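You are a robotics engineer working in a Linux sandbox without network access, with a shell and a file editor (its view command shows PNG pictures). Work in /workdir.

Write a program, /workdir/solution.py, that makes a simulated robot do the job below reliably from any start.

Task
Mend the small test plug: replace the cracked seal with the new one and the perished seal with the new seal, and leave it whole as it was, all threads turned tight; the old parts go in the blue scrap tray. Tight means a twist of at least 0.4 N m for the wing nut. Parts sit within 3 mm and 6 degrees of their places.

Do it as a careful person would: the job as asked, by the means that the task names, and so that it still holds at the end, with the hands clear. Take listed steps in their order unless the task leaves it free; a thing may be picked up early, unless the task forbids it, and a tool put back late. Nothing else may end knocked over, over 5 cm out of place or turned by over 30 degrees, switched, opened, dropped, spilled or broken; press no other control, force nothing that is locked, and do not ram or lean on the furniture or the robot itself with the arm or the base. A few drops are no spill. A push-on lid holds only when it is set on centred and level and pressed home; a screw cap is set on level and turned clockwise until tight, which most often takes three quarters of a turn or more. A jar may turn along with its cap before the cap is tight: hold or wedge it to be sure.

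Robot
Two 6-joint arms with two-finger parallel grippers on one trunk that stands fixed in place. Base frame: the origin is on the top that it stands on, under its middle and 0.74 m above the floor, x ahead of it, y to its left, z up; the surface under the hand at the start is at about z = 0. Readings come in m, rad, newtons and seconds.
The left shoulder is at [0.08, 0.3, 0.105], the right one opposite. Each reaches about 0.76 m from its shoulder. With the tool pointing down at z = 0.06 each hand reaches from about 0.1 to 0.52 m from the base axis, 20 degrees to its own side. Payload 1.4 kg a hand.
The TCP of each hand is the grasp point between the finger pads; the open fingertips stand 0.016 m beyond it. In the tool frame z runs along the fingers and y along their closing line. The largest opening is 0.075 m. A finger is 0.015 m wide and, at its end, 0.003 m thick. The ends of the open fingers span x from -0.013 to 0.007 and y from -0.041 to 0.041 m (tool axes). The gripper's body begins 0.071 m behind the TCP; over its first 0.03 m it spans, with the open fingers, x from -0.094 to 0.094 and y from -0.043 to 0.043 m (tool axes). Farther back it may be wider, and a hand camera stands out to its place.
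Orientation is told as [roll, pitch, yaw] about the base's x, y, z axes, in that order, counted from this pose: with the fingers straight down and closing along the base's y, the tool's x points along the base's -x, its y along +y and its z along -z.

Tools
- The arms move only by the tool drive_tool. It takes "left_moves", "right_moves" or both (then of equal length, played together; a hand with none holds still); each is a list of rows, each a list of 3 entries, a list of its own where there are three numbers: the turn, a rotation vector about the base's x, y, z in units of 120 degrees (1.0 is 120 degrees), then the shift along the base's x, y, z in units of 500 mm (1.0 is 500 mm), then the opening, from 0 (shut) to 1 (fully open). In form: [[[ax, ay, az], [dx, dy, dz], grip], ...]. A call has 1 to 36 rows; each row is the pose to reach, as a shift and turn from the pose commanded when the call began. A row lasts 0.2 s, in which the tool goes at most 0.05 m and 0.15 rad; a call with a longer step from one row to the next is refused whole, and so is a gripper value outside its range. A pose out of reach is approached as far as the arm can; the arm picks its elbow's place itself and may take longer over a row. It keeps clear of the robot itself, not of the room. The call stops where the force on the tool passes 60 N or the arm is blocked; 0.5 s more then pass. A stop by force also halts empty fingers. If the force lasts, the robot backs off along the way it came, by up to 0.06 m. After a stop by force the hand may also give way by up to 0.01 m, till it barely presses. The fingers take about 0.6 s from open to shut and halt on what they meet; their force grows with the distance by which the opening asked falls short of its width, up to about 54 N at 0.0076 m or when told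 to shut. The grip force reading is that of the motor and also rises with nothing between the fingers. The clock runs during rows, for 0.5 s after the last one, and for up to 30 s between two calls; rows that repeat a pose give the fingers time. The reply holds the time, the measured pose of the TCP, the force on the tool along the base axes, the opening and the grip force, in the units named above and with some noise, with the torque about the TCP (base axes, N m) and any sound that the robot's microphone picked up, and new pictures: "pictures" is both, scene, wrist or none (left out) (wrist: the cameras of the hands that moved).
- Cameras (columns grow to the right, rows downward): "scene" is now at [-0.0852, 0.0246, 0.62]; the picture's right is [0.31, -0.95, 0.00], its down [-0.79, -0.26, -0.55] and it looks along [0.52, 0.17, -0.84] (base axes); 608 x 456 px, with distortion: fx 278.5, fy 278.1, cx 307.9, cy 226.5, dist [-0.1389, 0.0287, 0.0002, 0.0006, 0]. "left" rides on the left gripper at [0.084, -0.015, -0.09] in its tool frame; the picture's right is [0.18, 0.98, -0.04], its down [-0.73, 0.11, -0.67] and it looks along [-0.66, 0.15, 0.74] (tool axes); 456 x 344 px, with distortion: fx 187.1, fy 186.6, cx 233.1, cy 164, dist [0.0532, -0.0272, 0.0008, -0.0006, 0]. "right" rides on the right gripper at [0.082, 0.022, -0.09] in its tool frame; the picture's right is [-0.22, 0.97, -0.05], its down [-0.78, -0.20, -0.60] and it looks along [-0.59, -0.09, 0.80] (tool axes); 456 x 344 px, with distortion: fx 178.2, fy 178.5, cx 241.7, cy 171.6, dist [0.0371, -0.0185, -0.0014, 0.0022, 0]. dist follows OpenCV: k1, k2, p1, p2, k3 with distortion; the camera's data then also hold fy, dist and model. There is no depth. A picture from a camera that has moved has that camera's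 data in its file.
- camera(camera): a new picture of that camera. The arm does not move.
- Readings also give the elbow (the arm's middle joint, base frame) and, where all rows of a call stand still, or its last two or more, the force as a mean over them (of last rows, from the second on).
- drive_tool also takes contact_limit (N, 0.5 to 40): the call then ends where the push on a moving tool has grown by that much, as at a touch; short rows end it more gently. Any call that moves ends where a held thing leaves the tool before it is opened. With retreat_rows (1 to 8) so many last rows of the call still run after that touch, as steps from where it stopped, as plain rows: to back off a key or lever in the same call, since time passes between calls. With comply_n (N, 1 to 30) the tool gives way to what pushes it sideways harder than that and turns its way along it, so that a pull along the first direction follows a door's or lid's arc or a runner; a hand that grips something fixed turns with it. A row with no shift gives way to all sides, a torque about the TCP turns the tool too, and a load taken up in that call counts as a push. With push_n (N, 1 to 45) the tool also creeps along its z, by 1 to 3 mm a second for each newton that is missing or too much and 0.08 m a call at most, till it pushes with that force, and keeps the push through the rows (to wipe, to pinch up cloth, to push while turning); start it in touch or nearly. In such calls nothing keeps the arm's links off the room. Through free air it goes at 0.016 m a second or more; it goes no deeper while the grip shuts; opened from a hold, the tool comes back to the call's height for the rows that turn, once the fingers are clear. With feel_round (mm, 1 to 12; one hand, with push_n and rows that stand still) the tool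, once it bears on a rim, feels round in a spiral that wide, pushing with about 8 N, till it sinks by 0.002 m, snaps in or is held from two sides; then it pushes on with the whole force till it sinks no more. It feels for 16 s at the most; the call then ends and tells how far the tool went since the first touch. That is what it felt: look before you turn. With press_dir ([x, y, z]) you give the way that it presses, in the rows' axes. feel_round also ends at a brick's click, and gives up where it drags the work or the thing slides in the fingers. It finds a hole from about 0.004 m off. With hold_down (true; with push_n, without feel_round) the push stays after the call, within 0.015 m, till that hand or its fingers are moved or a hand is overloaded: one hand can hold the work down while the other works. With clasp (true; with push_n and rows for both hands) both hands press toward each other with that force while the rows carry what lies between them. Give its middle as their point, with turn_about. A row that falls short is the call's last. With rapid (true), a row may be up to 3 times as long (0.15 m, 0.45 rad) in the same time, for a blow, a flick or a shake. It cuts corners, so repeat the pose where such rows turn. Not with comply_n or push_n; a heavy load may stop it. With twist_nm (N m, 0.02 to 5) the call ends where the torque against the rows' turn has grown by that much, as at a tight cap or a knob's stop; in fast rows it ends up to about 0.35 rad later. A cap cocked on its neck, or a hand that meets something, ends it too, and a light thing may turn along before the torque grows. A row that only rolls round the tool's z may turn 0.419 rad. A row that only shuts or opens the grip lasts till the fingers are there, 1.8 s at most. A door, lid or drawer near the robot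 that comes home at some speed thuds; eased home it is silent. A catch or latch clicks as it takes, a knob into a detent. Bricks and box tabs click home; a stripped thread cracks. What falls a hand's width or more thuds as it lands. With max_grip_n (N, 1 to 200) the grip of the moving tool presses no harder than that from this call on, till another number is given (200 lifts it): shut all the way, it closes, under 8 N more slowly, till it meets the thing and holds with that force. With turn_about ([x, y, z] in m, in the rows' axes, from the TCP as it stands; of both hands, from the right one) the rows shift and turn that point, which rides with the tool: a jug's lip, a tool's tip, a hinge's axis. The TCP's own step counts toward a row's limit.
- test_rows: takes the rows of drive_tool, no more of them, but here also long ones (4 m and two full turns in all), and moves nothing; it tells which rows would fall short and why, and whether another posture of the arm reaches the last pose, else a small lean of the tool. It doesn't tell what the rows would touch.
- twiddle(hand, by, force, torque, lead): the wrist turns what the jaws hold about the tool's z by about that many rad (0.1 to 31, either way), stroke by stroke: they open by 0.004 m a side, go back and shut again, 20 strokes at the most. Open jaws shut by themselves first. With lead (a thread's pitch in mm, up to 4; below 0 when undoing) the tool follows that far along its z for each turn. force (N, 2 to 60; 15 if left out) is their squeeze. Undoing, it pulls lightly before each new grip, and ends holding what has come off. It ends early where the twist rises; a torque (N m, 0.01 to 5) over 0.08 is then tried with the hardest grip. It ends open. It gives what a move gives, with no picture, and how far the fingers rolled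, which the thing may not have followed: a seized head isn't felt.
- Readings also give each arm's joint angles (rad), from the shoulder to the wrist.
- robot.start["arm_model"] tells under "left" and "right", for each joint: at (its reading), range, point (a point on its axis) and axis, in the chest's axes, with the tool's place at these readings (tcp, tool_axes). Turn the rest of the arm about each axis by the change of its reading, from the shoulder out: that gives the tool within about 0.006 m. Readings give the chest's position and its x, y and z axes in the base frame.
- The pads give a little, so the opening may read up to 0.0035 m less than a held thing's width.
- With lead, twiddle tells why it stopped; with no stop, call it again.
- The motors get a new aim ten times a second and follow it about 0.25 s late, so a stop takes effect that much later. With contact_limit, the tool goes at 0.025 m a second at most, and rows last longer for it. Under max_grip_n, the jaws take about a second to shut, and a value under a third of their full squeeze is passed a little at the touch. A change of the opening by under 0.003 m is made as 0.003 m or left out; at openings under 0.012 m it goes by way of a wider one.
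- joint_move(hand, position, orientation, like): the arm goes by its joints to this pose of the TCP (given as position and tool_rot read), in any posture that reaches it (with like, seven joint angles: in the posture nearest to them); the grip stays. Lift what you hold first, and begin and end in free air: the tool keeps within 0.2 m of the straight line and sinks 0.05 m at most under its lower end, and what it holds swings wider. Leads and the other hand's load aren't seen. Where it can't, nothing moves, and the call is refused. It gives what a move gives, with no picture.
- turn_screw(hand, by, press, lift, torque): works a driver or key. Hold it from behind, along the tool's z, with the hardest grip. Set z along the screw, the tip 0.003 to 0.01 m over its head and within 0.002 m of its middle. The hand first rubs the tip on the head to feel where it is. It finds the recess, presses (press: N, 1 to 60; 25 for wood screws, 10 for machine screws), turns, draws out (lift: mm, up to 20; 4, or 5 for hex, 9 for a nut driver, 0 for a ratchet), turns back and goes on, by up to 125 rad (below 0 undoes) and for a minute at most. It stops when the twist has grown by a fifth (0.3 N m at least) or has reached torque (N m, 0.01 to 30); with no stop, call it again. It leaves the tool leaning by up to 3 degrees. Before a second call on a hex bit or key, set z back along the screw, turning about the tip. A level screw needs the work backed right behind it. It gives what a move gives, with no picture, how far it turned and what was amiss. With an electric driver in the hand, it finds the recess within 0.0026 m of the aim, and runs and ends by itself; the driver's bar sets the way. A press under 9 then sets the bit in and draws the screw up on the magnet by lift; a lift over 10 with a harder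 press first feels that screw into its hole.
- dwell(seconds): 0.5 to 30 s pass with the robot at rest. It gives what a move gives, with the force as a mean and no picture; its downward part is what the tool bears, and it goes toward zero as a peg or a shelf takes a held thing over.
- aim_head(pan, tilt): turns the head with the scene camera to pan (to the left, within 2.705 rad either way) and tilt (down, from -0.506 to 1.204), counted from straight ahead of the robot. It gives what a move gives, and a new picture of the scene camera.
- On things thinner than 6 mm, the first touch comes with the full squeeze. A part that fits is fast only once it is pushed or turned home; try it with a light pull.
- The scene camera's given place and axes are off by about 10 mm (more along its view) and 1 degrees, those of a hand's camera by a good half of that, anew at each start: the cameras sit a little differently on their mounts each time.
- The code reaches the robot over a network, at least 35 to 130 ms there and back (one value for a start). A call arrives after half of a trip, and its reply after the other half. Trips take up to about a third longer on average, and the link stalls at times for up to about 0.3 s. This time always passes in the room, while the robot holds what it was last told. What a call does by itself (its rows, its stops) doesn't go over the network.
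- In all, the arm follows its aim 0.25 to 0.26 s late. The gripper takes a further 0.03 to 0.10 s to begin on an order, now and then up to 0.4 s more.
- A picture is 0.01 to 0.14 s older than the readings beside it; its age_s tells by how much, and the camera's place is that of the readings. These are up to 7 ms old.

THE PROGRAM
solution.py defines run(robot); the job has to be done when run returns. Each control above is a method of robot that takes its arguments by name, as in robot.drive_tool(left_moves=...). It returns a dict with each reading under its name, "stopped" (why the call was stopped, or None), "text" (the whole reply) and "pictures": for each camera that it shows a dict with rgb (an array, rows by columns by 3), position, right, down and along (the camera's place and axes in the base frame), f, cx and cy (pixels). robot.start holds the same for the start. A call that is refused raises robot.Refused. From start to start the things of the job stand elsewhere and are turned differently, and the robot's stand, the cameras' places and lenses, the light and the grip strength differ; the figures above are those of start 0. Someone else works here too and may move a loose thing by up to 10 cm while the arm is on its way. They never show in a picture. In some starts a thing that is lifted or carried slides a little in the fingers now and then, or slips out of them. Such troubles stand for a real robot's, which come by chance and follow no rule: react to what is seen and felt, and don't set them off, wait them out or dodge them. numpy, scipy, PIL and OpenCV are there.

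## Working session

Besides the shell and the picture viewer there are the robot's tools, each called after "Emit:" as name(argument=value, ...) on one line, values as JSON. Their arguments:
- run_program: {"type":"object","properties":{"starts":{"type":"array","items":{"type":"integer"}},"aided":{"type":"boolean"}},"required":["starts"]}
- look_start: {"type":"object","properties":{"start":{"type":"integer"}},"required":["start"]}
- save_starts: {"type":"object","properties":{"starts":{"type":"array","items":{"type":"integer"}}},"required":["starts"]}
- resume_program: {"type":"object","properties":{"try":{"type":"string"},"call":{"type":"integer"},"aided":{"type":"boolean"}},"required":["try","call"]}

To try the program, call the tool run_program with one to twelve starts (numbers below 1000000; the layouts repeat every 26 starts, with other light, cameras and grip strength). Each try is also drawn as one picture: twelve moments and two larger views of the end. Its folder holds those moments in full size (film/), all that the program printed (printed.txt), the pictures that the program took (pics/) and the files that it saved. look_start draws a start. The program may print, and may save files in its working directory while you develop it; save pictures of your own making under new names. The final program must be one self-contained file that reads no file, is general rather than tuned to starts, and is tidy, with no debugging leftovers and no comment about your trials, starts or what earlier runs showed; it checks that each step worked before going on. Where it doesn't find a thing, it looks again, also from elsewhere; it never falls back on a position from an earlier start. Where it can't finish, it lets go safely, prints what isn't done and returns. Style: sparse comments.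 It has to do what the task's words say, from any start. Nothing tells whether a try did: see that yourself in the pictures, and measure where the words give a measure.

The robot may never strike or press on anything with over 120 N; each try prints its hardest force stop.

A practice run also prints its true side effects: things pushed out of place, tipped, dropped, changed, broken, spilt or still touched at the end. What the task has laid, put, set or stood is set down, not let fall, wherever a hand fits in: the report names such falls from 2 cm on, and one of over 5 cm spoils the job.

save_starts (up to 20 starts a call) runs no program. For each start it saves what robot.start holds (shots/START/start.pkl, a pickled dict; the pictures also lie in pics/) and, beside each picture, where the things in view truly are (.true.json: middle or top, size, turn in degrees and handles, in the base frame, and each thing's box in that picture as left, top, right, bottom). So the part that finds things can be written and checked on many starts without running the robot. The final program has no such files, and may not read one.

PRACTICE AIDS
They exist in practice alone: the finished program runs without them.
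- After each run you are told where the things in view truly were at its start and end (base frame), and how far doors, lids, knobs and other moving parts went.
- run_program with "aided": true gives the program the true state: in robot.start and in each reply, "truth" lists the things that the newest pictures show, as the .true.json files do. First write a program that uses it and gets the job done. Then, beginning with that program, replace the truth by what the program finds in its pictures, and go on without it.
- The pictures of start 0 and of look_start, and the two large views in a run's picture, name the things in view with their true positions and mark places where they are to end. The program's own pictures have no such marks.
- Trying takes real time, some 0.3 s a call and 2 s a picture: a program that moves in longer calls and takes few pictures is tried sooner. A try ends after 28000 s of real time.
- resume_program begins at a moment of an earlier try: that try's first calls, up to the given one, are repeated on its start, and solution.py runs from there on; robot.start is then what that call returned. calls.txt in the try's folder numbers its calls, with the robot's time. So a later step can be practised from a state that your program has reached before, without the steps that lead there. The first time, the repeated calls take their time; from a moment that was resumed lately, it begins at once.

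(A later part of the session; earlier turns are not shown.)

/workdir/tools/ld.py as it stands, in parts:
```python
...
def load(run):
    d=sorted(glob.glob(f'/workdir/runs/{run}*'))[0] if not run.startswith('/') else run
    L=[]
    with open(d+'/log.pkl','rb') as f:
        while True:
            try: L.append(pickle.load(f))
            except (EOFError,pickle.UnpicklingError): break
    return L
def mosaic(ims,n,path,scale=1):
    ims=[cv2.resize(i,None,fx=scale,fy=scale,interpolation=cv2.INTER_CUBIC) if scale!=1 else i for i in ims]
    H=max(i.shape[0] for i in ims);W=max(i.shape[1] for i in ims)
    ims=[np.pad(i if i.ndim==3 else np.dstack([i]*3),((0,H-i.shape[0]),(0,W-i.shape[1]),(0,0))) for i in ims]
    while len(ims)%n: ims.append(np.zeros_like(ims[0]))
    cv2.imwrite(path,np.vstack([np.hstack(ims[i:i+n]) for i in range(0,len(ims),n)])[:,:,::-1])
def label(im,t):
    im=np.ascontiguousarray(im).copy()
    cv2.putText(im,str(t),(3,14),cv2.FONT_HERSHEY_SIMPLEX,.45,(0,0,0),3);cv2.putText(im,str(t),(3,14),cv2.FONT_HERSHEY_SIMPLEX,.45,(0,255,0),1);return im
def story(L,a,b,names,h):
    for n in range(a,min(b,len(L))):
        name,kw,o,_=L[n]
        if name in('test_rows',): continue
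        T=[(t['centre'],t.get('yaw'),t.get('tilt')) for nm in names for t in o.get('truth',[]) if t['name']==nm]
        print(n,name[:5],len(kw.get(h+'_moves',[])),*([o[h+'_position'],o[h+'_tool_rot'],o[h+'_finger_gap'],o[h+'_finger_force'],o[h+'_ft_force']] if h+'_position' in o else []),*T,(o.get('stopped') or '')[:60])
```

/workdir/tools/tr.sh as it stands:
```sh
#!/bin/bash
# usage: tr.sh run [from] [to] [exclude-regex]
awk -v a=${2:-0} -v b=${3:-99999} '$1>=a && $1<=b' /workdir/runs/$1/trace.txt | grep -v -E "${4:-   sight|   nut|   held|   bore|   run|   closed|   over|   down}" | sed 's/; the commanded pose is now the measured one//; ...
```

Emit:
run_program(starts=[82,69,74,75,76,77,79,80,81,83], aided=true)

```text
start 82: the program ran to its end; ended at 1131 s after 919 calls; force stops 0; side effects: none; picture: runs/026_start82/film.png
truly, at the start (base frame, m): new seal middle [0.463, 0.063, -0.004]; yellow spacer middle [0.385, 0.042, 0.063], turned -96.0 degrees; new seal middle [0.176, -0.215, -0.004]; pressure plate middle [0.385, 0.042, 0.085], turned -96.0 degrees; wing nut middle [0.385, 0.042, 0.104], turned -96.0 degrees; cracked seal middle [0.385, 0.042, 0.053]; perished seal middle [0.385, 0.042, 0.074]; blue scrap tray inside top [0.361, 0.349, -0.006], turned -99.0 degrees; blue scrap tray middle [0.361, 0.349, 0.006], turned -99.0 degrees; test plug body middle [0.385, 0.042, 0.063], turned -96.0 degrees; leaflet middle [0.663, -0.017, 0.134], turned -96.0 degrees
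truly, at the end (base frame, m): new seal middle [0.384, 0.044, 0.074]; yellow spacer middle [0.384, 0.042, 0.063], turned -26.0 degrees; new seal middle [0.385, 0.042, 0.053]; pressure plate middle [0.385, 0.042, 0.084], turned -30.0 degrees; wing nut middle [0.385, 0.042, 0.104], turned -67.0 degrees; cracked seal middle [0.368, 0.38, 0.0]; perished seal middle [0.356, 0.315, 0.0]; blue scrap tray inside top [0.361, 0.349, -0.006], turned -99.0 degrees; blue scrap tray middle [0.361, 0.349, 0.006], turned -99.0 degrees; test plug body middle [0.385, 0.042, 0.063], turned -98.0 degrees
The plug is mended and tight, and the old seals are in the scrap tray.

start 69: the program ran to its end; ended at 910 s after 718 calls; force stops 0; side effects: none; picture: runs/026_start69/film.png
truly, at the start (base frame, m): new seal middle [0.293, -0.007, 0.004]; yellow spacer middle [0.378, 0.142, 0.075], turned -130.0 degrees; new seal middle [0.224, 0.17, 0.004]; pressure plate middle [0.378, 0.142, 0.098], turned -130.0 degrees; wing nut middle [0.378, 0.142, 0.119], turned -130.0 degrees; cracked seal middle [0.378, 0.142, 0.064]; perished seal middle [0.378, 0.142, 0.086]; blue scrap tray inside top [0.495, 0.377, 0.001], turned -84.0 degrees; test plug body middle [0.378, 0.142, 0.074], turned -130.0 degrees; blue scrap tray middle [0.495, 0.377, 0.013], turned -84.0 degrees; leaflet middle [0.542, 0.01, 0.136], turned -137.0 degrees
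truly, at the end (base frame, m): new seal middle [0.377, 0.142, 0.087]; yellow spacer middle [0.378, 0.142, 0.075], turned -52.0 degrees; new seal middle [0.378, 0.142, 0.064]; pressure plate middle [0.378, 0.142, 0.098], turned -81.0 degrees; wing nut middle [0.378, 0.142, 0.119], turned -10.0 degrees; cracked seal middle [0.495, 0.411, 0.008]; perished seal middle [0.499, 0.346, 0.008]; blue scrap tray inside top [0.495, 0.377, 0.001], turned -84.0 degrees; test plug body middle [0.378, 0.142, 0.074], turned -132.0 degrees; blue scrap tray middle [0.495, 0.377, 0.013], turned -84.0 degrees; leaflet middle [0.542, 0.01, 0.136], turned -137.0 degrees
The plug is mended and tight, and the old seals are in the scrap tray.

start 74: the program ran to its end; ended at 1145 s after 937 calls; force stops 0; side effects: none; picture: runs/026_start74/film.png
truly, at the start (base frame, m): new seal middle [0.288, -0.132, 0.0]; yellow spacer middle [0.388, -0.072, 0.068], turned -85.0 degrees; new seal middle [0.488, -0.142, 0.0]; pressure plate middle [0.388, -0.072, 0.089], turned -85.0 degrees; wing nut middle [0.388, -0.072, 0.109], turned -85.0 degrees; cracked seal middle [0.389, -0.072, 0.057]; perished seal middle [0.389, -0.072, 0.078]; blue scrap tray inside top [0.275, 0.121, -0.001], turned -84.0 degrees; test plug body middle [0.388, -0.072, 0.067], turned -85.0 degrees; blue scrap tray middle [0.275, 0.121, 0.01], turned -84.0 degrees; leaflet middle [0.61, 0.073, 0.121], turned -86.0 degrees
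truly, at the end (base frame, m): new seal middle [0.389, -0.074, 0.057]; yellow spacer middle [0.388, -0.073, 0.068], turned -46.0 degrees; new seal middle [0.388, -0.073, 0.078]; pressure plate middle [0.388, -0.073, 0.089], turned -42.0 degrees; wing nut middle [0.388, -0.072, 0.109], turned -112.0 degrees; cracked seal middle [0.277, 0.089, 0.005]; perished seal middle [0.262, 0.153, 0.005]; blue scrap tray inside top [0.275, 0.121, -0.001], turned -84.0 degrees; blue scrap tray middle [0.275, 0.121, 0.01], turned -84.0 degrees; test plug body middle [0.388, -0.072, 0.067], turned -87.0 degrees; leaflet middle [0.61, 0.073, 0.121], turned -86.0 degrees
The plug is mended and tight, and the old seals are in the scrap tray.

start 75: the program ran to its end; ended at 1296 s after 986 calls; force stops 0; side effects: none; picture: runs/026_start75/film.png
truly, at the start (base frame, m): new seal middle [0.262, -0.148, 0.001]; yellow spacer middle [0.315, -0.017, 0.078], turned -83.0 degrees; new seal middle [0.269, -0.267, 0.001]; pressure plate middle [0.315, -0.017, 0.102], turned -83.0 degrees; wing nut middle [0.315, -0.017, 0.124], turned -83.0 degrees; cracked seal middle [0.316, -0.017, 0.065]; perished seal middle [0.316, -0.017, 0.09]; blue scrap tray inside top [0.228, 0.238, -0.002], turned -63.0 degrees; blue scrap tray middle [0.228, 0.238, 0.009], turned -63.0 degrees; test plug body middle [0.315, -0.017, 0.076], turned -83.0 degrees; leaflet middle [0.585, 0.019, 0.125], turned -91.0 degrees
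truly, at the end (base frame, m): new seal middle [0.315, -0.02, 0.09]; yellow spacer middle [0.315, -0.018, 0.078], turned -81.0 degrees; new seal middle [0.315, -0.019, 0.065]; pressure plate middle [0.315, -0.018, 0.102], turned -79.0 degrees; wing nut middle [0.316, -0.018, 0.124], turned -159.0 degrees; cracked seal middle [0.211, 0.269, 0.005]; perished seal middle [0.242, 0.211, 0.005]; blue scrap tray inside top [0.228, 0.238, -0.002], turned -63.0 degrees; blue scrap tray middle [0.228, 0.238, 0.009], turned -63.0 degrees; test plug body middle [0.316, -0.018, 0.076], turned -85.0 degrees; leaflet middle [0.585, 0.019, 0.125], turned -91.0 degrees
The plug is mended and tight, and the old seals are in the scrap tray.

start 76: the program ran to its end; ended at 684 s after 812 calls; force stops 1, the hardest at 60 N; side effects: none; picture: runs/026_start76/film.png
truly, at the start (base frame, m): new seal middle [0.14, 0.182, 0.005]; yellow spacer middle [0.246, 0.186, 0.073], turned -134.0 degrees; new seal middle [0.192, 0.057, 0.005]; pressure plate middle [0.246, 0.186, 0.095], turned -134.0 degrees; wing nut middle [0.246, 0.186, 0.115], turned -134.0 degrees; cracked seal middle [0.246, 0.186, 0.062]; perished seal middle [0.246, 0.186, 0.084]; blue scrap tray inside top [0.465, 0.39, 0.003], turned -134.0 degrees; blue scrap tray middle [0.465, 0.39, 0.014], turned -134.0 degrees; test plug body middle [0.246, 0.186, 0.072], turned -134.0 degrees; leaflet middle [0.373, -0.077, 0.129], turned -142.0 degrees
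truly, at the end (base frame, m): new seal middle [0.246, 0.186, 0.063]; yellow spacer middle [0.065, -0.079, 0.004], turned 177.0 degrees; pressure plate middle [0.352, 0.269, 0.004], turned -101.0 degrees; wing nut middle [0.382, 0.18, 0.014], turned 157.0 degrees; cracked seal middle [0.487, 0.414, 0.009]; perished seal middle [0.436, 0.365, 0.009]; blue scrap tray inside top [0.465, 0.39, 0.003], turned -134.0 degrees; test plug body middle [0.245, 0.186, 0.072], turned -134.0 degrees; leaflet middle [0.255, -0.048, 0.026], turned 178.0 degrees; blue scrap tray middle [0.465, 0.39, 0.014], turned -134.0 degrees
Stopped: the yellow spacer is out of reach.
Not done: put on the yellow spacer, put on the upper new seal, centre the upper new seal, put on the pressure plate, put on the wing nut, tighten the wing nut.

start 77: the program ran to its end; ended at 1061 s after 833 calls; force stops 0; side effects: none; picture: runs/026_start77/film.png
truly, at the start (base frame, m): new seal middle [0.248, 0.249, 0.003]; yellow spacer middle [0.401, 0.169, 0.071], turned -142.0 degrees; new seal middle [0.323, 0.096, 0.003]; pressure plate middle [0.401, 0.169, 0.093], turned -142.0 degrees; wing nut middle [0.401, 0.169, 0.113], turned -142.0 degrees; cracked seal middle [0.401, 0.169, 0.06]; perished seal middle [0.401, 0.169, 0.082]; blue scrap tray inside top [0.547, 0.371, 0.001], turned -157.0 degrees; test plug body middle [0.401, 0.169, 0.07], turned -142.0 degrees; blue scrap tray middle [0.547, 0.371, 0.012], turned -157.0 degrees; leaflet middle [0.628, 0.021, 0.138], turned -142.0 degrees
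truly, at the end (base frame, m): new seal middle [0.4, 0.169, 0.06]; yellow spacer middle [0.401, 0.169, 0.071], turned -85.0 degrees; new seal middle [0.401, 0.169, 0.082]; pressure plate middle [0.4, 0.169, 0.093], turned -77.0 degrees; wing nut middle [0.401, 0.169, 0.113], turned -180.0 degrees; cracked seal middle [0.571, 0.383, 0.007]; perished seal middle [0.512, 0.358, 0.007]; blue scrap tray inside top [0.547, 0.371, 0.001], turned -157.0 degrees; test plug body middle [0.401, 0.169, 0.07], turned -144.0 degrees; blue scrap tray middle [0.547, 0.371, 0.012], turned -157.0 degrees
The plug is mended and tight, and the old seals are in the scrap tray.

start 79: the program ran to its end; ended at 1248 s after 938 calls; force stops 0; side effects: none; picture: runs/026_start79/film.png
truly, at the start (base frame, m): new seal middle [0.213, 0.065, 0.007]; yellow spacer middle [0.351, -0.013, 0.082], turned -85.0 degrees; new seal middle [0.264, -0.287, 0.007]; pressure plate middle [0.351, -0.013, 0.106], turned -85.0 degrees; wing nut middle [0.351, -0.013, 0.128], turned -85.0 degrees; cracked seal middle [0.351, -0.013, 0.07]; perished seal middle [0.351, -0.013, 0.094]; blue scrap tray inside top [0.286, 0.266, 0.004], turned -42.0 degrees; blue scrap tray middle [0.286, 0.266, 0.016], turned -42.0 degrees; test plug body middle [0.351, -0.013, 0.081], turned -85.0 degrees; leaflet middle [0.602, 0.013, 0.13], turned -104.0 degrees
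truly, at the end (base frame, m): new seal middle [0.349, -0.013, 0.094]; yellow spacer middle [0.35, -0.013, 0.082], turned -79.0 degrees; new seal middle [0.35, -0.014, 0.07]; pressure plate middle [0.35, -0.014, 0.106], turned -78.0 degrees; wing nut middle [0.351, -0.013, 0.128], turned -135.0 degrees; cracked seal middle [0.268, 0.295, 0.011]; perished seal middle [0.305, 0.242, 0.011]; blue scrap tray inside top [0.286, 0.266, 0.004], turned -42.0 degrees; blue scrap tray middle [0.286, 0.266, 0.016], turned -42.0 degrees; test plug body middle [0.351, -0.013, 0.081], turned -87.0 degrees
The plug is mended and tight, and the old seals are in the scrap tray.

start 80: the program ran to its end; ended at 1339 s after 1181 calls; force stops 0; side effects: tp nut was dropped, not set down; picture: runs/026_start80/film.png
truly, at the start (base frame, m): new seal middle [0.265, 0.261, 0.003]; yellow spacer middle [0.383, 0.119, 0.07], turned -131.0 degrees; new seal middle [0.142, 0.155, 0.003]; pressure plate middle [0.383, 0.119, 0.092], turned -131.0 degrees; wing nut middle [0.383, 0.119, 0.112], turned -131.0 degrees; cracked seal middle [0.383, 0.119, 0.06]; perished seal middle [0.383, 0.119, 0.081]; blue scrap tray inside top [0.617, 0.311, 0.001], turned -125.0 degrees; test plug body middle [0.383, 0.119, 0.07], turned -131.0 degrees; blue scrap tray middle [0.617, 0.311, 0.013], turned -125.0 degrees; leaflet middle [0.554, -0.038, 0.121], turned -127.0 degrees
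truly, at the end (base frame, m): new seal middle [0.385, 0.121, 0.06]; yellow spacer middle [0.383, 0.119, 0.071], turned 117.0 degrees; new seal middle [0.384, 0.121, 0.082]; pressure plate middle [0.383, 0.12, 0.093], turned 76.0 degrees; wing nut middle [0.317, 0.106, 0.009], turned 32.0 degrees; cracked seal middle [0.644, 0.331, 0.007]; perished seal middle [0.602, 0.284, 0.007]; blue scrap tray inside top [0.617, 0.311, 0.001], turned -125.0 degrees; test plug body middle [0.383, 0.12, 0.07], turned -131.0 degrees; blue scrap tray middle [0.617, 0.311, 0.013], turned -125.0 degrees; leaflet middle [0.554, -0.038, 0.121], turned -127.0 degrees
Stopped: the wing nut can't be gripped.
Not done: put on the wing nut, tighten the wing nut.

start 81: the program ran to its end; ended at 1183 s after 937 calls; force stops 0; side effects: none; picture: runs/026_start81/film.png
truly, at the start (base frame, m): new seal middle [0.39, -0.228, 0.005]; yellow spacer middle [0.358, 0.043, 0.078], turned -86.0 degrees; new seal middle [0.436, -0.117, 0.005]; pressure plate middle [0.358, 0.043, 0.101], turned -86.0 degrees; wing nut middle [0.358, 0.043, 0.122], turned -86.0 degrees; cracked seal middle [0.358, 0.043, 0.066]; perished seal middle [0.358, 0.043, 0.089]; blue scrap tray inside top [0.264, 0.313, 0.003], turned -92.0 degrees; blue scrap tray middle [0.264, 0.313, 0.014], turned -92.0 degrees; test plug body middle [0.358, 0.043, 0.077], turned -86.0 degrees; leaflet middle [0.637, -0.024, 0.129], turned -83.0 degrees
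truly, at the end (base frame, m): new seal middle [0.356, 0.044, 0.089]; yellow spacer middle [0.357, 0.043, 0.078], turned -27.0 degrees; new seal middle [0.357, 0.043, 0.066]; pressure plate middle [0.357, 0.043, 0.101], turned -52.0 degrees; wing nut middle [0.358, 0.043, 0.122], turned -152.0 degrees; cracked seal middle [0.273, 0.282, 0.009]; perished seal middle [0.265, 0.344, 0.009]; blue scrap tray inside top [0.264, 0.313, 0.003], turned -92.0 degrees; blue scrap tray middle [0.264, 0.313, 0.014], turned -92.0 degrees; test plug body middle [0.358, 0.043, 0.077], turned -89.0 degrees
The plug is mended and tight, and the old seals are in the scrap tray.

start 83: the program ran to its end; ended at 563 s after 444 calls; force stops 0; side effects: none; picture: runs/026_start83/film.png
truly, at the start (base frame, m): new seal middle [0.222, 0.022, 0.002]; yellow spacer middle [0.36, 0.186, 0.07], turned -140.0 degrees; new seal middle [0.453, 0.094, 0.002]; pressure plate middle [0.36, 0.186, 0.091], turned -140.0 degrees; wing nut middle [0.36, 0.186, 0.111], turned -140.0 degrees; cracked seal middle [0.36, 0.186, 0.059]; perished seal middle [0.36, 0.186, 0.08]; blue scrap tray inside top [0.509, 0.336, 0.0], turned -139.0 degrees; test plug body middle [0.36, 0.186, 0.069], turned -140.0 degrees; blue scrap tray middle [0.509, 0.336, 0.012], turned -139.0 degrees; leaflet middle [0.609, 0.014, 0.132], turned -142.0 degrees
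truly, at the end (base frame, m): new seal middle [0.222, 0.022, 0.002]; yellow spacer middle [0.387, 0.407, 0.001], turned -9.0 degrees; new seal middle [0.453, 0.094, 0.002]; pressure plate middle [0.234, 0.137, 0.001], turned -101.0 degrees; wing nut middle [0.318, 0.315, 0.011], turned 3.0 degrees; cracked seal middle [0.35, 0.379, 0.002]; perished seal middle [0.485, 0.316, 0.007]; blue scrap tray inside top [0.509, 0.336, 0.0], turned -139.0 degrees; test plug body middle [0.36, 0.186, 0.069], turned -138.0 degrees; blue scrap tray middle [0.509, 0.336, 0.012], turned -139.0 degrees
Stopped: there is no room for the yellow spacer.
Not done: lay aside the yellow spacer, scrap the cracked seal, put on the lower new seal, put on the yellow spacer, put on the upper new seal, centre the upper new seal, put on the pressure plate, put on the wing nut, tighten the wing nut.
```

```bash
cd /workdir && W=190 bash tools/tr.sh 026_start76 200 2000 "   sight|   bore|   held|   nut|   run|   closed|test_rows|follows" | sed 's/, None//g' | head -90
```

```text
208 STEP lay_aside pressure plate
213 on stem pressure plate [0.62 0.45 0.52 0.44] 0 new seal [0.82 0.3 ]
226 spot [352. 272. 0.] 0.271
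237 STEP scrap perished seal
242 on stem perished seal [0.57 0.45 0.53 0.42] 0 old seal [0.37 0. ]
248 >> drive_tool stopped in row 1 (left hand): the held thing left the tool
263 in tray [458.85 390.67 0. ] [157. 112.] [] [([0.465, 0.39, 0.014], -134.0, 0)]
264 tray [-33. -0. 6.] 0.0 0.928 0.0
280 in tray [459.45 392.32 0. ] [160. 109.75] [array([430.7 , 367.57, 4.5 ])] [([0.465, 0.39, 0.014], -134.0, 0)]
280 STEP lay_aside yellow spacer
285 on stem yellow spacer [0.57 0.5 0.48 0.4 ] 0 old seal [-1.57 -0.52]
299 spot [140. -4. 0.] 0.441
310 STEP scrap cracked seal
315 on stem cracked seal [0.46 0.39 0.44 0.37] 0 old seal [-0.37 -0.82]
321 >> drive_tool stopped in row 2 (left hand): the held thing left the tool
335 in tray [460.26 393.07 0. ] [160. 109.75] [array([430.76, 367.82, 4.5 ])] [([0.465, 0.39, 0.014], -134.0, 0)]
336 tray [33. 0. 6.] 0.0 1.265 0.0
353 in tray [459.49 392.63 0. ] [162.25 109. ] [array([430.74, 367.38, 4.5 ]), array([480.24, 416.63, 4.5 ])] [([0.465, 0.39, 0.014], -134.0, 0)]
353 STEP put_on lower new seal
354 pick lower new seal left [149.75 189.5 0. ] 0.965 0.0 -1.2
368 pick lower new seal left [140. 183.25 0. ] 0.645 0.45 0.827
378 >> drive_tool stopped in row 1 (left hand): the held thing left the tool
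384 spot [260. 372. 0.] 0.479
399 pick lower new seal left [258. 369. 0.] 0.0 0.0 -0.0
425 entered [-0.76 0. -1.42] [0. 0. 0.] [([0.246, 0.186, 0.112]), ([0.192, 0.057, 0.005])] [([0.245, 0.186, 0.072], -134.0, 0)]
437 on stem lower new seal [0.57 0.53 0.52 0.44] 0 new seal [-0.6 0.45]
437 STEP put_on yellow spacer
438 pick yellow spacer left [139.75 -3.25 0. ] 0.0 0.0 -0.0
445 pick yellow spacer left [ 73.5 -53.75 0. ] 0.06 0.0 0.4
   (+1)
481 >> drive_tool stops so far: 1, the hardest at 60 N stopped in row 2 (right hand): the force on the tool passed its limit at 60 N (the readings are from after the stop)
481 SLIPPED stopped in row 2 (right hand): the force on the tool passed its limit at 60 N (the readings are from after the stop) [([0.071, -0.056, 0.004], -178.0, 0)]
482 >> drive_tool stops so far: 1, the hardest at 60 N
484 >> drive_tool stops so far: 1, the hardest at 60 N
   (+1)
487 pick yellow spacer left [ 79.75 -54.75 0. ] 0.0 0.0 -0.0
489 >> drive_tool stops so far: 1, the hardest at 60 N
490 pick yellow spacer left [ 79.75 -54.75 0. ] 0.0 0.0 -0.0
491 >> drive_tool stops so far: 1, the hardest at 60 N
493 >> drive_tool stops so far: 1, the hardest at 60 N
   (+6)
502 >> drive_tool left hand out of reach, approached as far as the arm can: row 1 (row 1: the arm would meet the robot's body; short by 0.003 m and 0.0 rad) stops so far: 1, the hardest at 6
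502 SLIPPED out of reach [([0.071, -0.056, 0.004], -178.0, 0)]
503 >> drive_tool stops so far: 1, the hardest at 60 N
505 >> drive_tool stops so far: 1, the hardest at 60 N
   (+1)
556 pick yellow spacer right [ 74. -54.5 0. ] 0.3 0.0 -0.0
558 >> drive_tool stops so far: 1, the hardest at 60 N
560 >> drive_tool stops so far: 1, the hardest at 60 N
   (+17)
594 align -0.0 -6.25 0.0 15.147
594 survey right [0.15 0. 0. ] [ 6.1 -0.49 -0.02 -0.14 0.62 -0.12 0. 0.39 0.44 -3.1 -1.82 3.74 0.67 -0.03 -0.9 ] [0, 34, 99, 198, 166, 281, 79, 15, 209, 11, 30] 2
607 pick yellow spacer right [ 74. -54.5 0. ] 0.48 0.0 -1.2
608 >> drive_tool stops so far: 1, the hardest at 60 N
610 >> drive_tool stops so far: 1, the hardest at 60 N
   (+8)
627 >> aim_head stops so far: 1, the hardest at 60 N
629 >> drive_tool stops so far: 1, the hardest at 60 N
631 >> drive_tool stops so far: 1, the hardest at 60 N
   (+8)
648 >> aim_head stops so far: 1, the hardest at 60 N
649 >> aim_head stops so far: 1, the hardest at 60 N
812 >> drive_tool stops so far: 1, the hardest at 60 N
```

View /workdir/runs/026_start76/film.png

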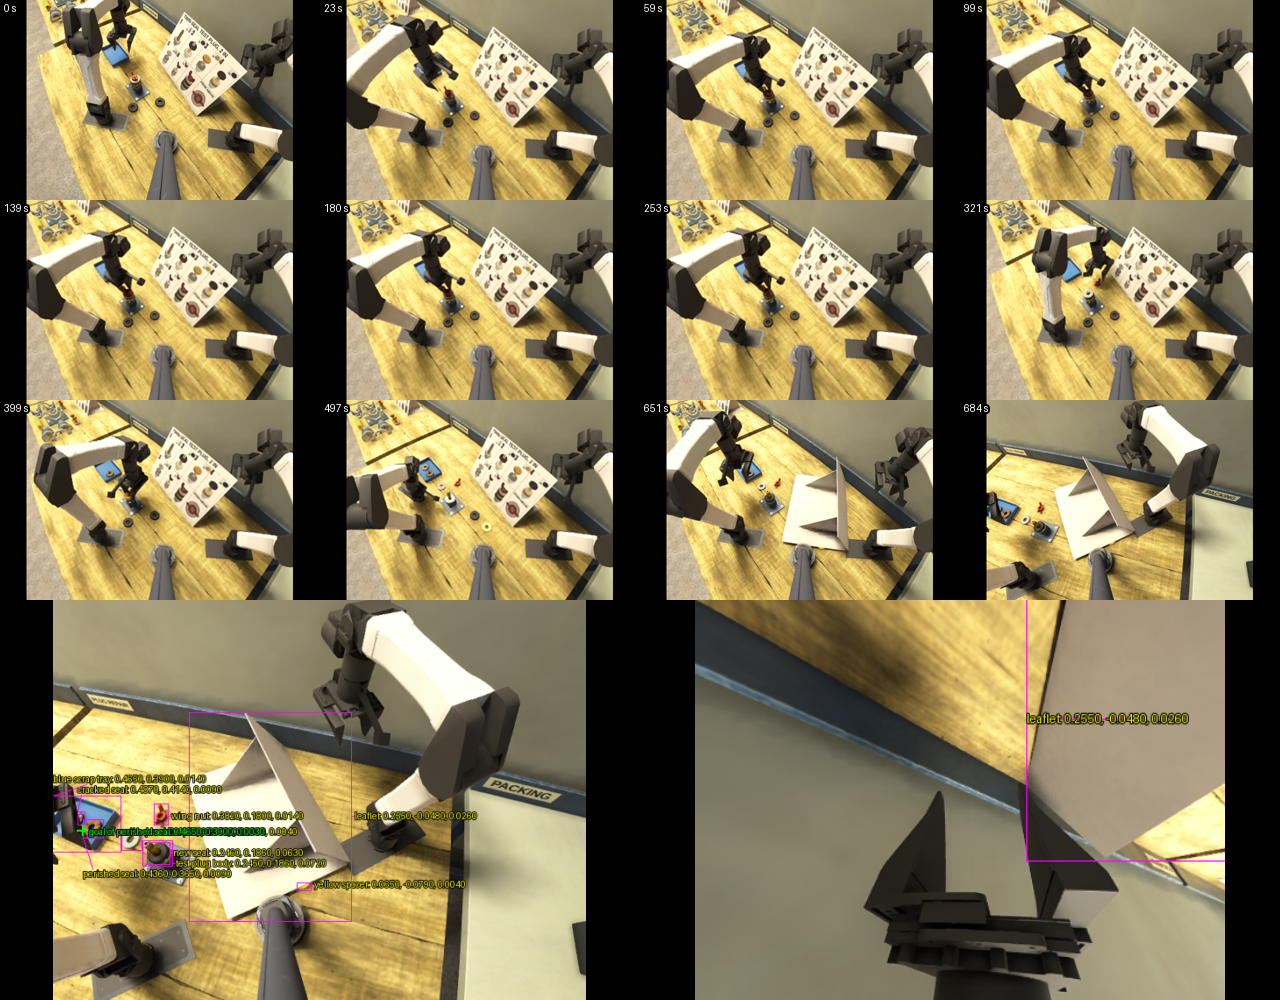

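```bash
cd /workdir && W=190 bash tools/tr.sh 026_start83 280 2000 "   bore|   nut|   run|follows" | sed 's/, None//g' | head -80
```

```text
281 spot [312. 28. 0.] 0.394
286 held yellow spacer [0.59 0.6 0.64] [-0. 0. 0. -0. -0. -0.] 44.4 26.0
291 spot [360. 388. 0.] 0.409
296 held yellow spacer [0.63 0.63 0.65] [ 0. -0. 0. -0. 0. 0.] 44.4 26.8
301 spot [336. 400. 0.] 0.433
306 held yellow spacer [0.63 0.63 0.64] [ 0. -0. -0. 0. 0. -0.] 44.4 27.1
311 spot [380. 404. 0.] 0.444
316 held yellow spacer [0.63 0.63 0.64] [ 0. -0. 0. 0. 0. -0.] 44.4 26.9
321 spot [260. 388. 0.] 0.447
326 held yellow spacer [0.61 0.61 0.62] [-0. 0. 0. 0. 0. 0.] 44.4 27.1
331 spot [152. 80. 0.] 0.448
336 held yellow spacer [0.55 0.57 0.59] [ 0. -0. 0. -0. 0. 0.] 44.4 26.7
341 spot [308. 404. 0.] 0.449
346 held yellow spacer [0.63 0.63 0.65] [-0. -0. 0. 0. 0. 0.] 44.4 26.8
351 spot [280. 404. 0.] 0.462
356 held yellow spacer [0.61 0.61 0.63] [ 0. -0. 0. 0. 0. 0.] 44.4 26.8
361 spot [356. 416. 0.] 0.464
366 held yellow spacer [0.63 0.63 0.65] [-0. 0. 0. 0. 0. 0.] 44.4 26.6
371 spot [328. 424. 0.] 0.482
376 held yellow spacer [0.57 0.63 0.63] [-0. 0. 1.5 0. 0. 0. ] 44.1 30.2
376 SLID yellow spacer [-0. 0. 1.5] [0. 0. 0.]
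381 spot [400. 420. 0.] 0.482
386 held yellow spacer [0.63 0.63 0.64] [-0. 0. -0. 0. -0. -0.] 44.1 30.2
391 spot [320. 52. 0.] 0.271
396 held yellow spacer [0.65 0.65 0.66] [-0. 0. -0. -0. -0. 0.] 44.1 30.5
401 spot [312. 28. 0.] 0.394
406 held yellow spacer [0.65 0.65 0.65] [ 0. -0. 0. -0. -0. 0.] 44.1 30.6
411 spot [360. 388. 0.] 0.409
416 held yellow spacer [0.63 0.63 0.63] [-0. 0. 0. 0. -0. 0.] 44.1 30.3
421 spot [336. 400. 0.] 0.433
426 held yellow spacer [0.57 0.57 0.57] [ 0. 0. 0. -0. -0. -0.] 44.1 30.3
431 spot [380. 404. 0.] 0.444
436 held yellow spacer [0.54 0.54 0.55] [-0. 0. -0. 0. 0. 0.] 44.1 30.0
442 sight yellow spacer [379.75 404. 0. ] 0.689 spacer 0.752 -0.25
442 sight yellow spacer [342.25 376.25 0. ] 0.554 old seal 0.833 0.246
```

```bash
cd /workdir && W=170 bash tools/tr.sh 026_start80 150 2000 "   sight|   bore|   held|   nut|   run|   closed|test_rows|follows" | sed 's/, None//g' | head -90
```

```text
150 lifted 107.887 2.165 [([0.383, 0.119, 0.121], 58.0, 0)] [([0.383, 0.119, 0.07], -129.0, 0)]
168 lifted 108.841 1.757 [([0.385, 0.118, 0.122], -122.0, 1)] [([0.384, 0.119, 0.07], -129.0, 1)]
186 lifted 109.797 1.505 [([0.383, 0.119, 0.122], 58.0, 0)] [([0.383, 0.119, 0.07], -129.0, 0)]
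201 lifted 110.752 15.038 [([0.383, 0.119, 0.138], -120.0, 0)] [([0.383, 0.119, 0.07], -128.0, 0)]
203 flow [ 0.67 -9.76] 3188 0.085 0.607
209 spot [256. 56. 0.] 0.27
212 >> drive_tool heard: thud stopped in row 14 (left hand): the held thing left the tool
212 SLIPPED stopped in row 14 (left hand): the held thing left the tool [([0.178, 0.023, 0.011], 111.0, 90)]
214 SLIPPED the wing nut isn't in the hand [([0.178, 0.023, 0.011], 111.0, 90)]
236 STEP lay_aside pressure plate
241 on stem pressure plate [0.63 0.44 0.52 0.35] 0 new seal [0.75 0.15]
255 spot [388. 256. 0.] 0.27
267 STEP scrap perished seal
272 on stem perished seal [0.55 0.42 0.53 0.44] 0 old seal [ 0.45 -0.23]
292 in tray [611.84 313.65 0. ] [160.38 112. ] [] [([0.617, 0.311, 0.013], -125.0, 0)]
293 tray [-33. -0. 6.] 0.7 1.101 0.0
312 in tray [612.12 315.45 0. ] [160.38 112. ] [array([593.87, 286.2 , 4.5 ])] [([0.617, 0.311, 0.013], -125.0, 0)]
312 STEP lay_aside yellow spacer
317 on stem yellow spacer [0.59 0.46 0.51 0.37] 0 new seal [-0.83 -0.6 ]
330 spot [240. 104. 0.] 0.27
342 STEP scrap cracked seal
347 on stem cracked seal [0.48 0.38 0.47 0.32] 0 old seal [0.45 0.6 ]
351 >> drive_tool stopped in row 2 (left hand): the held thing left the tool
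364 in tray [610.7 313.71 0. ] [160.38 112. ] [array([593.2 , 286.21, 4.5 ])] [([0.617, 0.311, 0.013], -125.0, 0)]
365 tray [ 33. -10. 6.] 0.0 1.435 0.154
380 in tray [612.36 312.88 0. ] [160.38 112. ] [array([637.86, 331.63, 4.5 ]), array([595.11, 283.88, 4.5 ])] [([0.617, 0.311, 0.013], -125.0, 0)]
380 STEP put_on lower new seal
381 pick lower new seal left [262.25 267.5 0. ] 0.02 0.04 -0.0
409 entered [-0.09 0.36 -0.12] [ 0. -0. -0.] [([0.382, 0.118, 0.107]), ([0.142, 0.155, 0.003])] [([0.383, 0.119, 0.07], -129.0, 0)]
421 on stem lower new seal [0.63 0.47 0.59 0.51] 0 new seal [ 0.15 -0.08]
421 STEP put_on yellow spacer
422 pick yellow spacer left [239.75 104. 0. ] 0.14 0.04 -0.801
450 entered [-0.1 0.08 1.4 ] [ 0. -0. -0.] [([0.384, 0.119, 0.105], -80.0, 1)] [([0.383, 0.119, 0.07], -129.0, 0)]
461 on stem yellow spacer [0.6 0.49 0.55 0.43] 0 new seal [0.07 0.75]
461 STEP put_on upper new seal
463 pick upper new seal left [132.25 164.5 0. ] 0.08 0.04 0.401
492 entered [0.57 0.57 2.64] [ 0. -0. -0.] [([0.383, 0.118, 0.06]), ([0.383, 0.119, 0.104])] [([0.383, 0.119, 0.07], -129.0, 0)]
503 on stem upper new seal [0.62 0.49 0.55 0.43] 0 new seal [-0.07 0.23]
503 STEP centre upper new seal
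508 centre 46.7 8.8 [-0.05 -0.33 -2.82] [([0.383, 0.118, 0.06]), ([0.382, 0.119, 0.082])] [([0.383, 0.119, 0.07], -130.0, 0)]
511 centred [-0.05 -0.33 -2.82] [([0.383, 0.118, 0.06]), ([0.382, 0.119, 0.082])] [([0.383, 0.119, 0.07], -130.0, 0)]
519 centre 47.0 12.8 [0.09 1.18 1.12] [([0.383, 0.118, 0.06]), ([0.383, 0.119, 0.082])] [([0.383, 0.119, 0.07], -130.0, 0)]
522 centred [-0.34 1.36 0.95] [([0.383, 0.118, 0.06]), ([0.383, 0.119, 0.082])] [([0.383, 0.119, 0.07], -130.0, 0)]
529 on stem upper new seal [0.62 0.48 0.56 0.43] 0 new seal [-0.15 0.38]
529 STEP put_on pressure plate
530 pick pressure plate left [389.25 255. 0. ] 0.02 0.04 -0.0
544 pick pressure plate left [304.75 245.25 0. ] 0.02 0.04 -0.0
575 entered [ 0.91 -0.16 -0.09] [ 0. -0. -0.] [([0.382, 0.119, 0.107], -120.0, 1)] [([0.383, 0.119, 0.07], -130.0, 0)]
584 on stem pressure plate [0.63 0.44 0.56 0.36] 0 new seal [ 0.07 -0.15]
584 STEP put_on wing nut
585 pick wing nut left [184.27 31.25 14.19] 0.735 0.55 1.601
598 spot [408. 252. 0.] 0.27
603 >> drive_tool heard: thud stopped in row 15 (left hand): the held thing left the tool
603 SLIPPED stopped in row 15 (left hand): the held thing left the tool [([0.313, 0.111, 0.016], 40.0, 68)]
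628 pick wing nut left [291.8 110.64 14.19] 5.118 0.2 0.786
635 pick wing nut left [294.96 126.31 14.19] 5.531 -0.3 -0.175
645 SLIPPED the wing nut can't be gripped [([0.313, 0.111, 0.016], 40.0, 68)]
661 pick wing nut right [297.82 125.19 14.19] 5.34 -0.55 -2.002
699 align -0.0 -15.0 2.5 19.798
699 survey right [ 0.27 -0.13 0. ] [-3.34 2.16 1.89 0.14 -0.38 -0.07 0. 0.15 0.64 -2.46 -0.2 3.1 3.49 -0.16 -0.81] [0, 269, 389, 584, 502, 641, 990, 604, 685] 2
700 pick wing nut right [297.82 125.19 14.19] 5.34 -0.55 -2.002
711 SLIPPED the wing nut can't be gripped [([0.313, 0.111, 0.016], 40.0, 68)]
729 pick wing nut right [297.41 124.3 14.19] 5.374 0.3 1.16
732 pick wing nut right [297.41 124.3 14.19] 5.374 0.3 1.16
   (+4)
767 SLIPPED the wing nut can't be gripped [([0.313, 0.111, 0.016], 40.0, 68)]
783 pick wing nut right [297.09 124.81 14.19] 5.344 0.3 1.172
786 pick wing nut right [297.09 124.81 14.19] 5.344 0.3 1.172
   (+10)
851 SLIPPED the wing nut can't be gripped [([0.313, 0.111, 0.016], 40.0, 68)]
867 pick wing nut right [297.62 125.42 14.19] 5.371 0.3 1.155
870 pick wing nut right [297.62 125.42 14.19] 5.371 0.3 1.155
   (+5)
913 SLIPPED the wing nut can't be gripped [([0.313, 0.111, 0.016], 40.0, 68)]
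929 pick wing nut right [297.65 124.75 14.19] 5.381 0.3 1.156
932 pick wing nut right [297.65 124.75 14.19] 5.381 0.3 1.156
   (+10)
995 SLIPPED the wing nut can't be gripped [([0.313, 0.111, 0.016], 40.0, 68)]
1014 pick wing nut right [298.05 124.93 14.19] 5.411 0.3 1.135
1017 pick wing nut right [298.05 124.93 14.19] 5.411 0.3 1.135
   (+7)
1070 SLIPPED the wing nut can't be gripped [([0.313, 0.111, 0.016], 40.0, 68)]
1090 pick wing nut right [297.14 124.91 14.19] 5.356 0.3 1.159
1093 pick wing nut right [297.14 124.91 14.19] 5.356 0.3 1.159
   (+7)
1147 SLIPPED the wing nut can't be gripped [([0.317, 0.106, 0.009], 32.0, 113)]
1165 pick wing nut right [301.73 119.62 18.35] 5.804 0.3 1.115
1168 pick wing nut right [301.73 119.62 18.35] 5.804 0.3 1.115
1179 SLIPPED the wing nut can't be gripped [([0.317, 0.106, 0.009], 32.0, 113)]
```

```bash
cd /workdir && W=200 bash tools/tr.sh 026_start83 255 281 "xxx"; python3 - <<'E'
import sys; sys.path.insert(0,'tools')
from ld import *
L=load('026_start83')
story(L,258,272,['yellow spacer','cracked seal'],'left')
ims=[]
for n,(name,kw,o,_) in enumerate(L):
    if name=='camera' and (256<n<280 or 180<n<200):
        for k,p in o['pictures'].items(): ims.append(label(p['rgb'][30:260,100:370],n))
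mosaic(ims[:10],5,'view/a.png',1.3)
E
W=200 bash tools/tr.sh 026_start76 437 481 "xxx" | cut -c1-200
```

```text
255 in tray [502.74 333.34 0. ] [164.5 111.62] [array([476.24, 311.59, 4.5 ])] [([0.509, 0.336, 0.012], -139.0, 0)]
255 STEP lay_aside yellow spacer
260 bore [ 0.4 -0. 0. ] 0.879
260 on stem yellow spacer [0.58 0.45 0.5 0.41] 0 old seal [-1.05 -0.75]
264 closed yellow spacer 44.4 26.4 [ 0.02 0. 16.3 ] [ 0.4 0.31 14.8 ]
264 held yellow spacer [0.47 0.47 0.49] [-0. 0. 0. -0. -0. 0.] 44.4 26.4
267 follows yellow spacer 6.952 0.918 0.017
271 held yellow spacer [0.62 0.62 0.64] [ 0. 0. -0. -0. 0. 0.] 44.4 26.8
271 spot [320. 52. 0.] 0.271
276 held yellow spacer [0.62 0.63 0.63] [ 0. 0. 0. 0. -0. -0.] 44.4 27.0
281 spot [312. 28. 0.] 0.394
258 drive 8 [0.3612, 0.1834, 0.1401] [0.021, -0.016, -0.356] 0.0745 0.1 [1.6, -0.5, 1.1] ([0.36, 0.186, 0.07], -45.0, 0) ([0.36, 0.186, 0.059], None, None) 
259 drive 1 [0.3611, 0.1835, 0.1401] [0.021, -0.014, -0.356] 0.0745 0.1 [1.5, 0.1, -0.8] ([0.36, 0.186, 0.07], -45.0, 0) ([0.36, 0.186, 0.059], None, None) 
260 camer 0 ([0.36, 0.186, 0.07], -45.0, 0) ([0.36, 0.186, 0.059], None, None) 
261 drive 4 [0.3605, 0.1821, 0.0824] [0.021, -0.025, -0.358] 0.0745 0.0 [0.3, 1.1, 0.6] ([0.36, 0.186, 0.07], -45.0, 0) ([0.36, 0.186, 0.059], None, None) 
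262 drive 2 [0.3595, 0.1823, 0.0812] [0.021, -0.023, -0.356] 0.0444 26.5 [0.1, -0.5, 0.9] ([0.36, 0.186, 0.071], -45.0, 0) ([0.36, 0.186, 0.059], None, None) 
263 drive 1 [0.3595, 0.1823, 0.0812] [0.021, -0.023, -0.356] 0.0444 26.4 [-1.4, 0.1, 0.0] ([0.36, 0.186, 0.071], -45.0, 0) ([0.36, 0.186, 0.059], None, None) 
264 camer 0 ([0.36, 0.186, 0.071], -45.0, 0) ([0.36, 0.186, 0.059], None, None) 
265 drive 4 [0.3596, 0.1826, 0.09] [0.021, -0.019, -0.356] 0.0444 26.8 [-0.5, 1.1, -0.6] ([0.36, 0.186, 0.08], -45.0, 0) ([0.36, 0.186, 0.068], None, None) 
266 drive 1 [0.3597, 0.1825, 0.09] [0.021, -0.019, -0.356] 0.0444 26.9 [-0.6, 0.0, -0.9] ([0.36, 0.186, 0.08], -45.0, 0) ([0.36, 0.186, 0.068], None, None) 
267 camer 0 ([0.36, 0.186, 0.08], -45.0, 0) ([0.36, 0.186, 0.068], None, None) 
268 drive 8 [0.3603, 0.1824, 0.1358] [0.021, -0.023, -0.356] 0.0444 26.5 [-1.5, 1.1, -2.8] ([0.361, 0.185, 0.125], -45.0, 0) ([0.361, 0.186, 0.114], None, None) 
269 drive 1 [0.3619, 0.1833, 0.1383] [0.021, -0.028, -0.356] 0.0444 26.9 [-1.4, 0.5, -0.6] ([0.362, 0.185, 0.128], -45.0, 0) ([0.362, 0.185, 0.116], None, None) 
270 drive 1 [0.362, 0.1832, 0.1383] [0.021, -0.028, -0.356] 0.0444 26.8 [-0.7, 1.0, -0.3] ([0.362, 0.185, 0.128], -45.0, 0) ([0.362, 0.185, 0.116], None, None) 
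271 camer 0 ([0.362, 0.185, 0.128], -45.0, 0) ([0.362, 0.185, 0.116], None, None) 
437 bore [-0.4 -0.4 0. ] 0.912
437 on stem lower new seal [0.57 0.53 0.52 0.44] 0 new seal [-0.6 0.45]
437 STEP put_on yellow spacer
438 pick yellow spacer left [139.75 -3.25 0. ] 0.0 0.0 -0.0
443 sight yellow spacer [ 73.5 -53.75 0. ] 0.605 spacer 0.773 0.083
444 >> test_rows left hand would fall short: row 3, 4 (row 3: the arm would meet the robot's body; short by 0.006 m and 0.0 rad; no clear posture reaches the last pose from here; it does with the tool
445 pick yellow spacer left [ 73.5 -53.75 0. ] 0.06 0.0 0.4
450 sight yellow spacer [ 73. -53.75 0. ] 0.649 spacer 0.75 -0.25
457 >> test_rows left hand would fall short: row 3, 4 (row 3: the arm would meet the robot's body; short by 0.01 m and 0.0 rad; no clear posture reaches the last pose from here; it does with the tool 
458 >> test_rows left hand would fall short: row 4 (row 4: the arm would meet the robot's body; short by 0.004 m and 0.0 rad; no clear posture reaches the last pose from here; it does with the tool tu
   (+13)
473 >> test_rows right hand would fall short: row 1, 2, 3, 4 (row 1: the arm would meet the other arm; short by 0.183 m and 0.785 rad; no clear posture reaches the last pose from here)
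473 pick yellow spacer right [ 73. -53.75 0. ] 0.3 0.0 -0.0
481 >> drive_tool stops so far: 1, the hardest at 60 N stopped in row 2 (right hand): the force on the tool passed its limit at 60 N (the readings are from after the stop)
481 SLIPPED stopped in row 2 (right hand): the force on the tool passed its limit at 60 N (the readings are from after the stop) [([0.071, -0.056, 0.004], -178.0, 0)]
```

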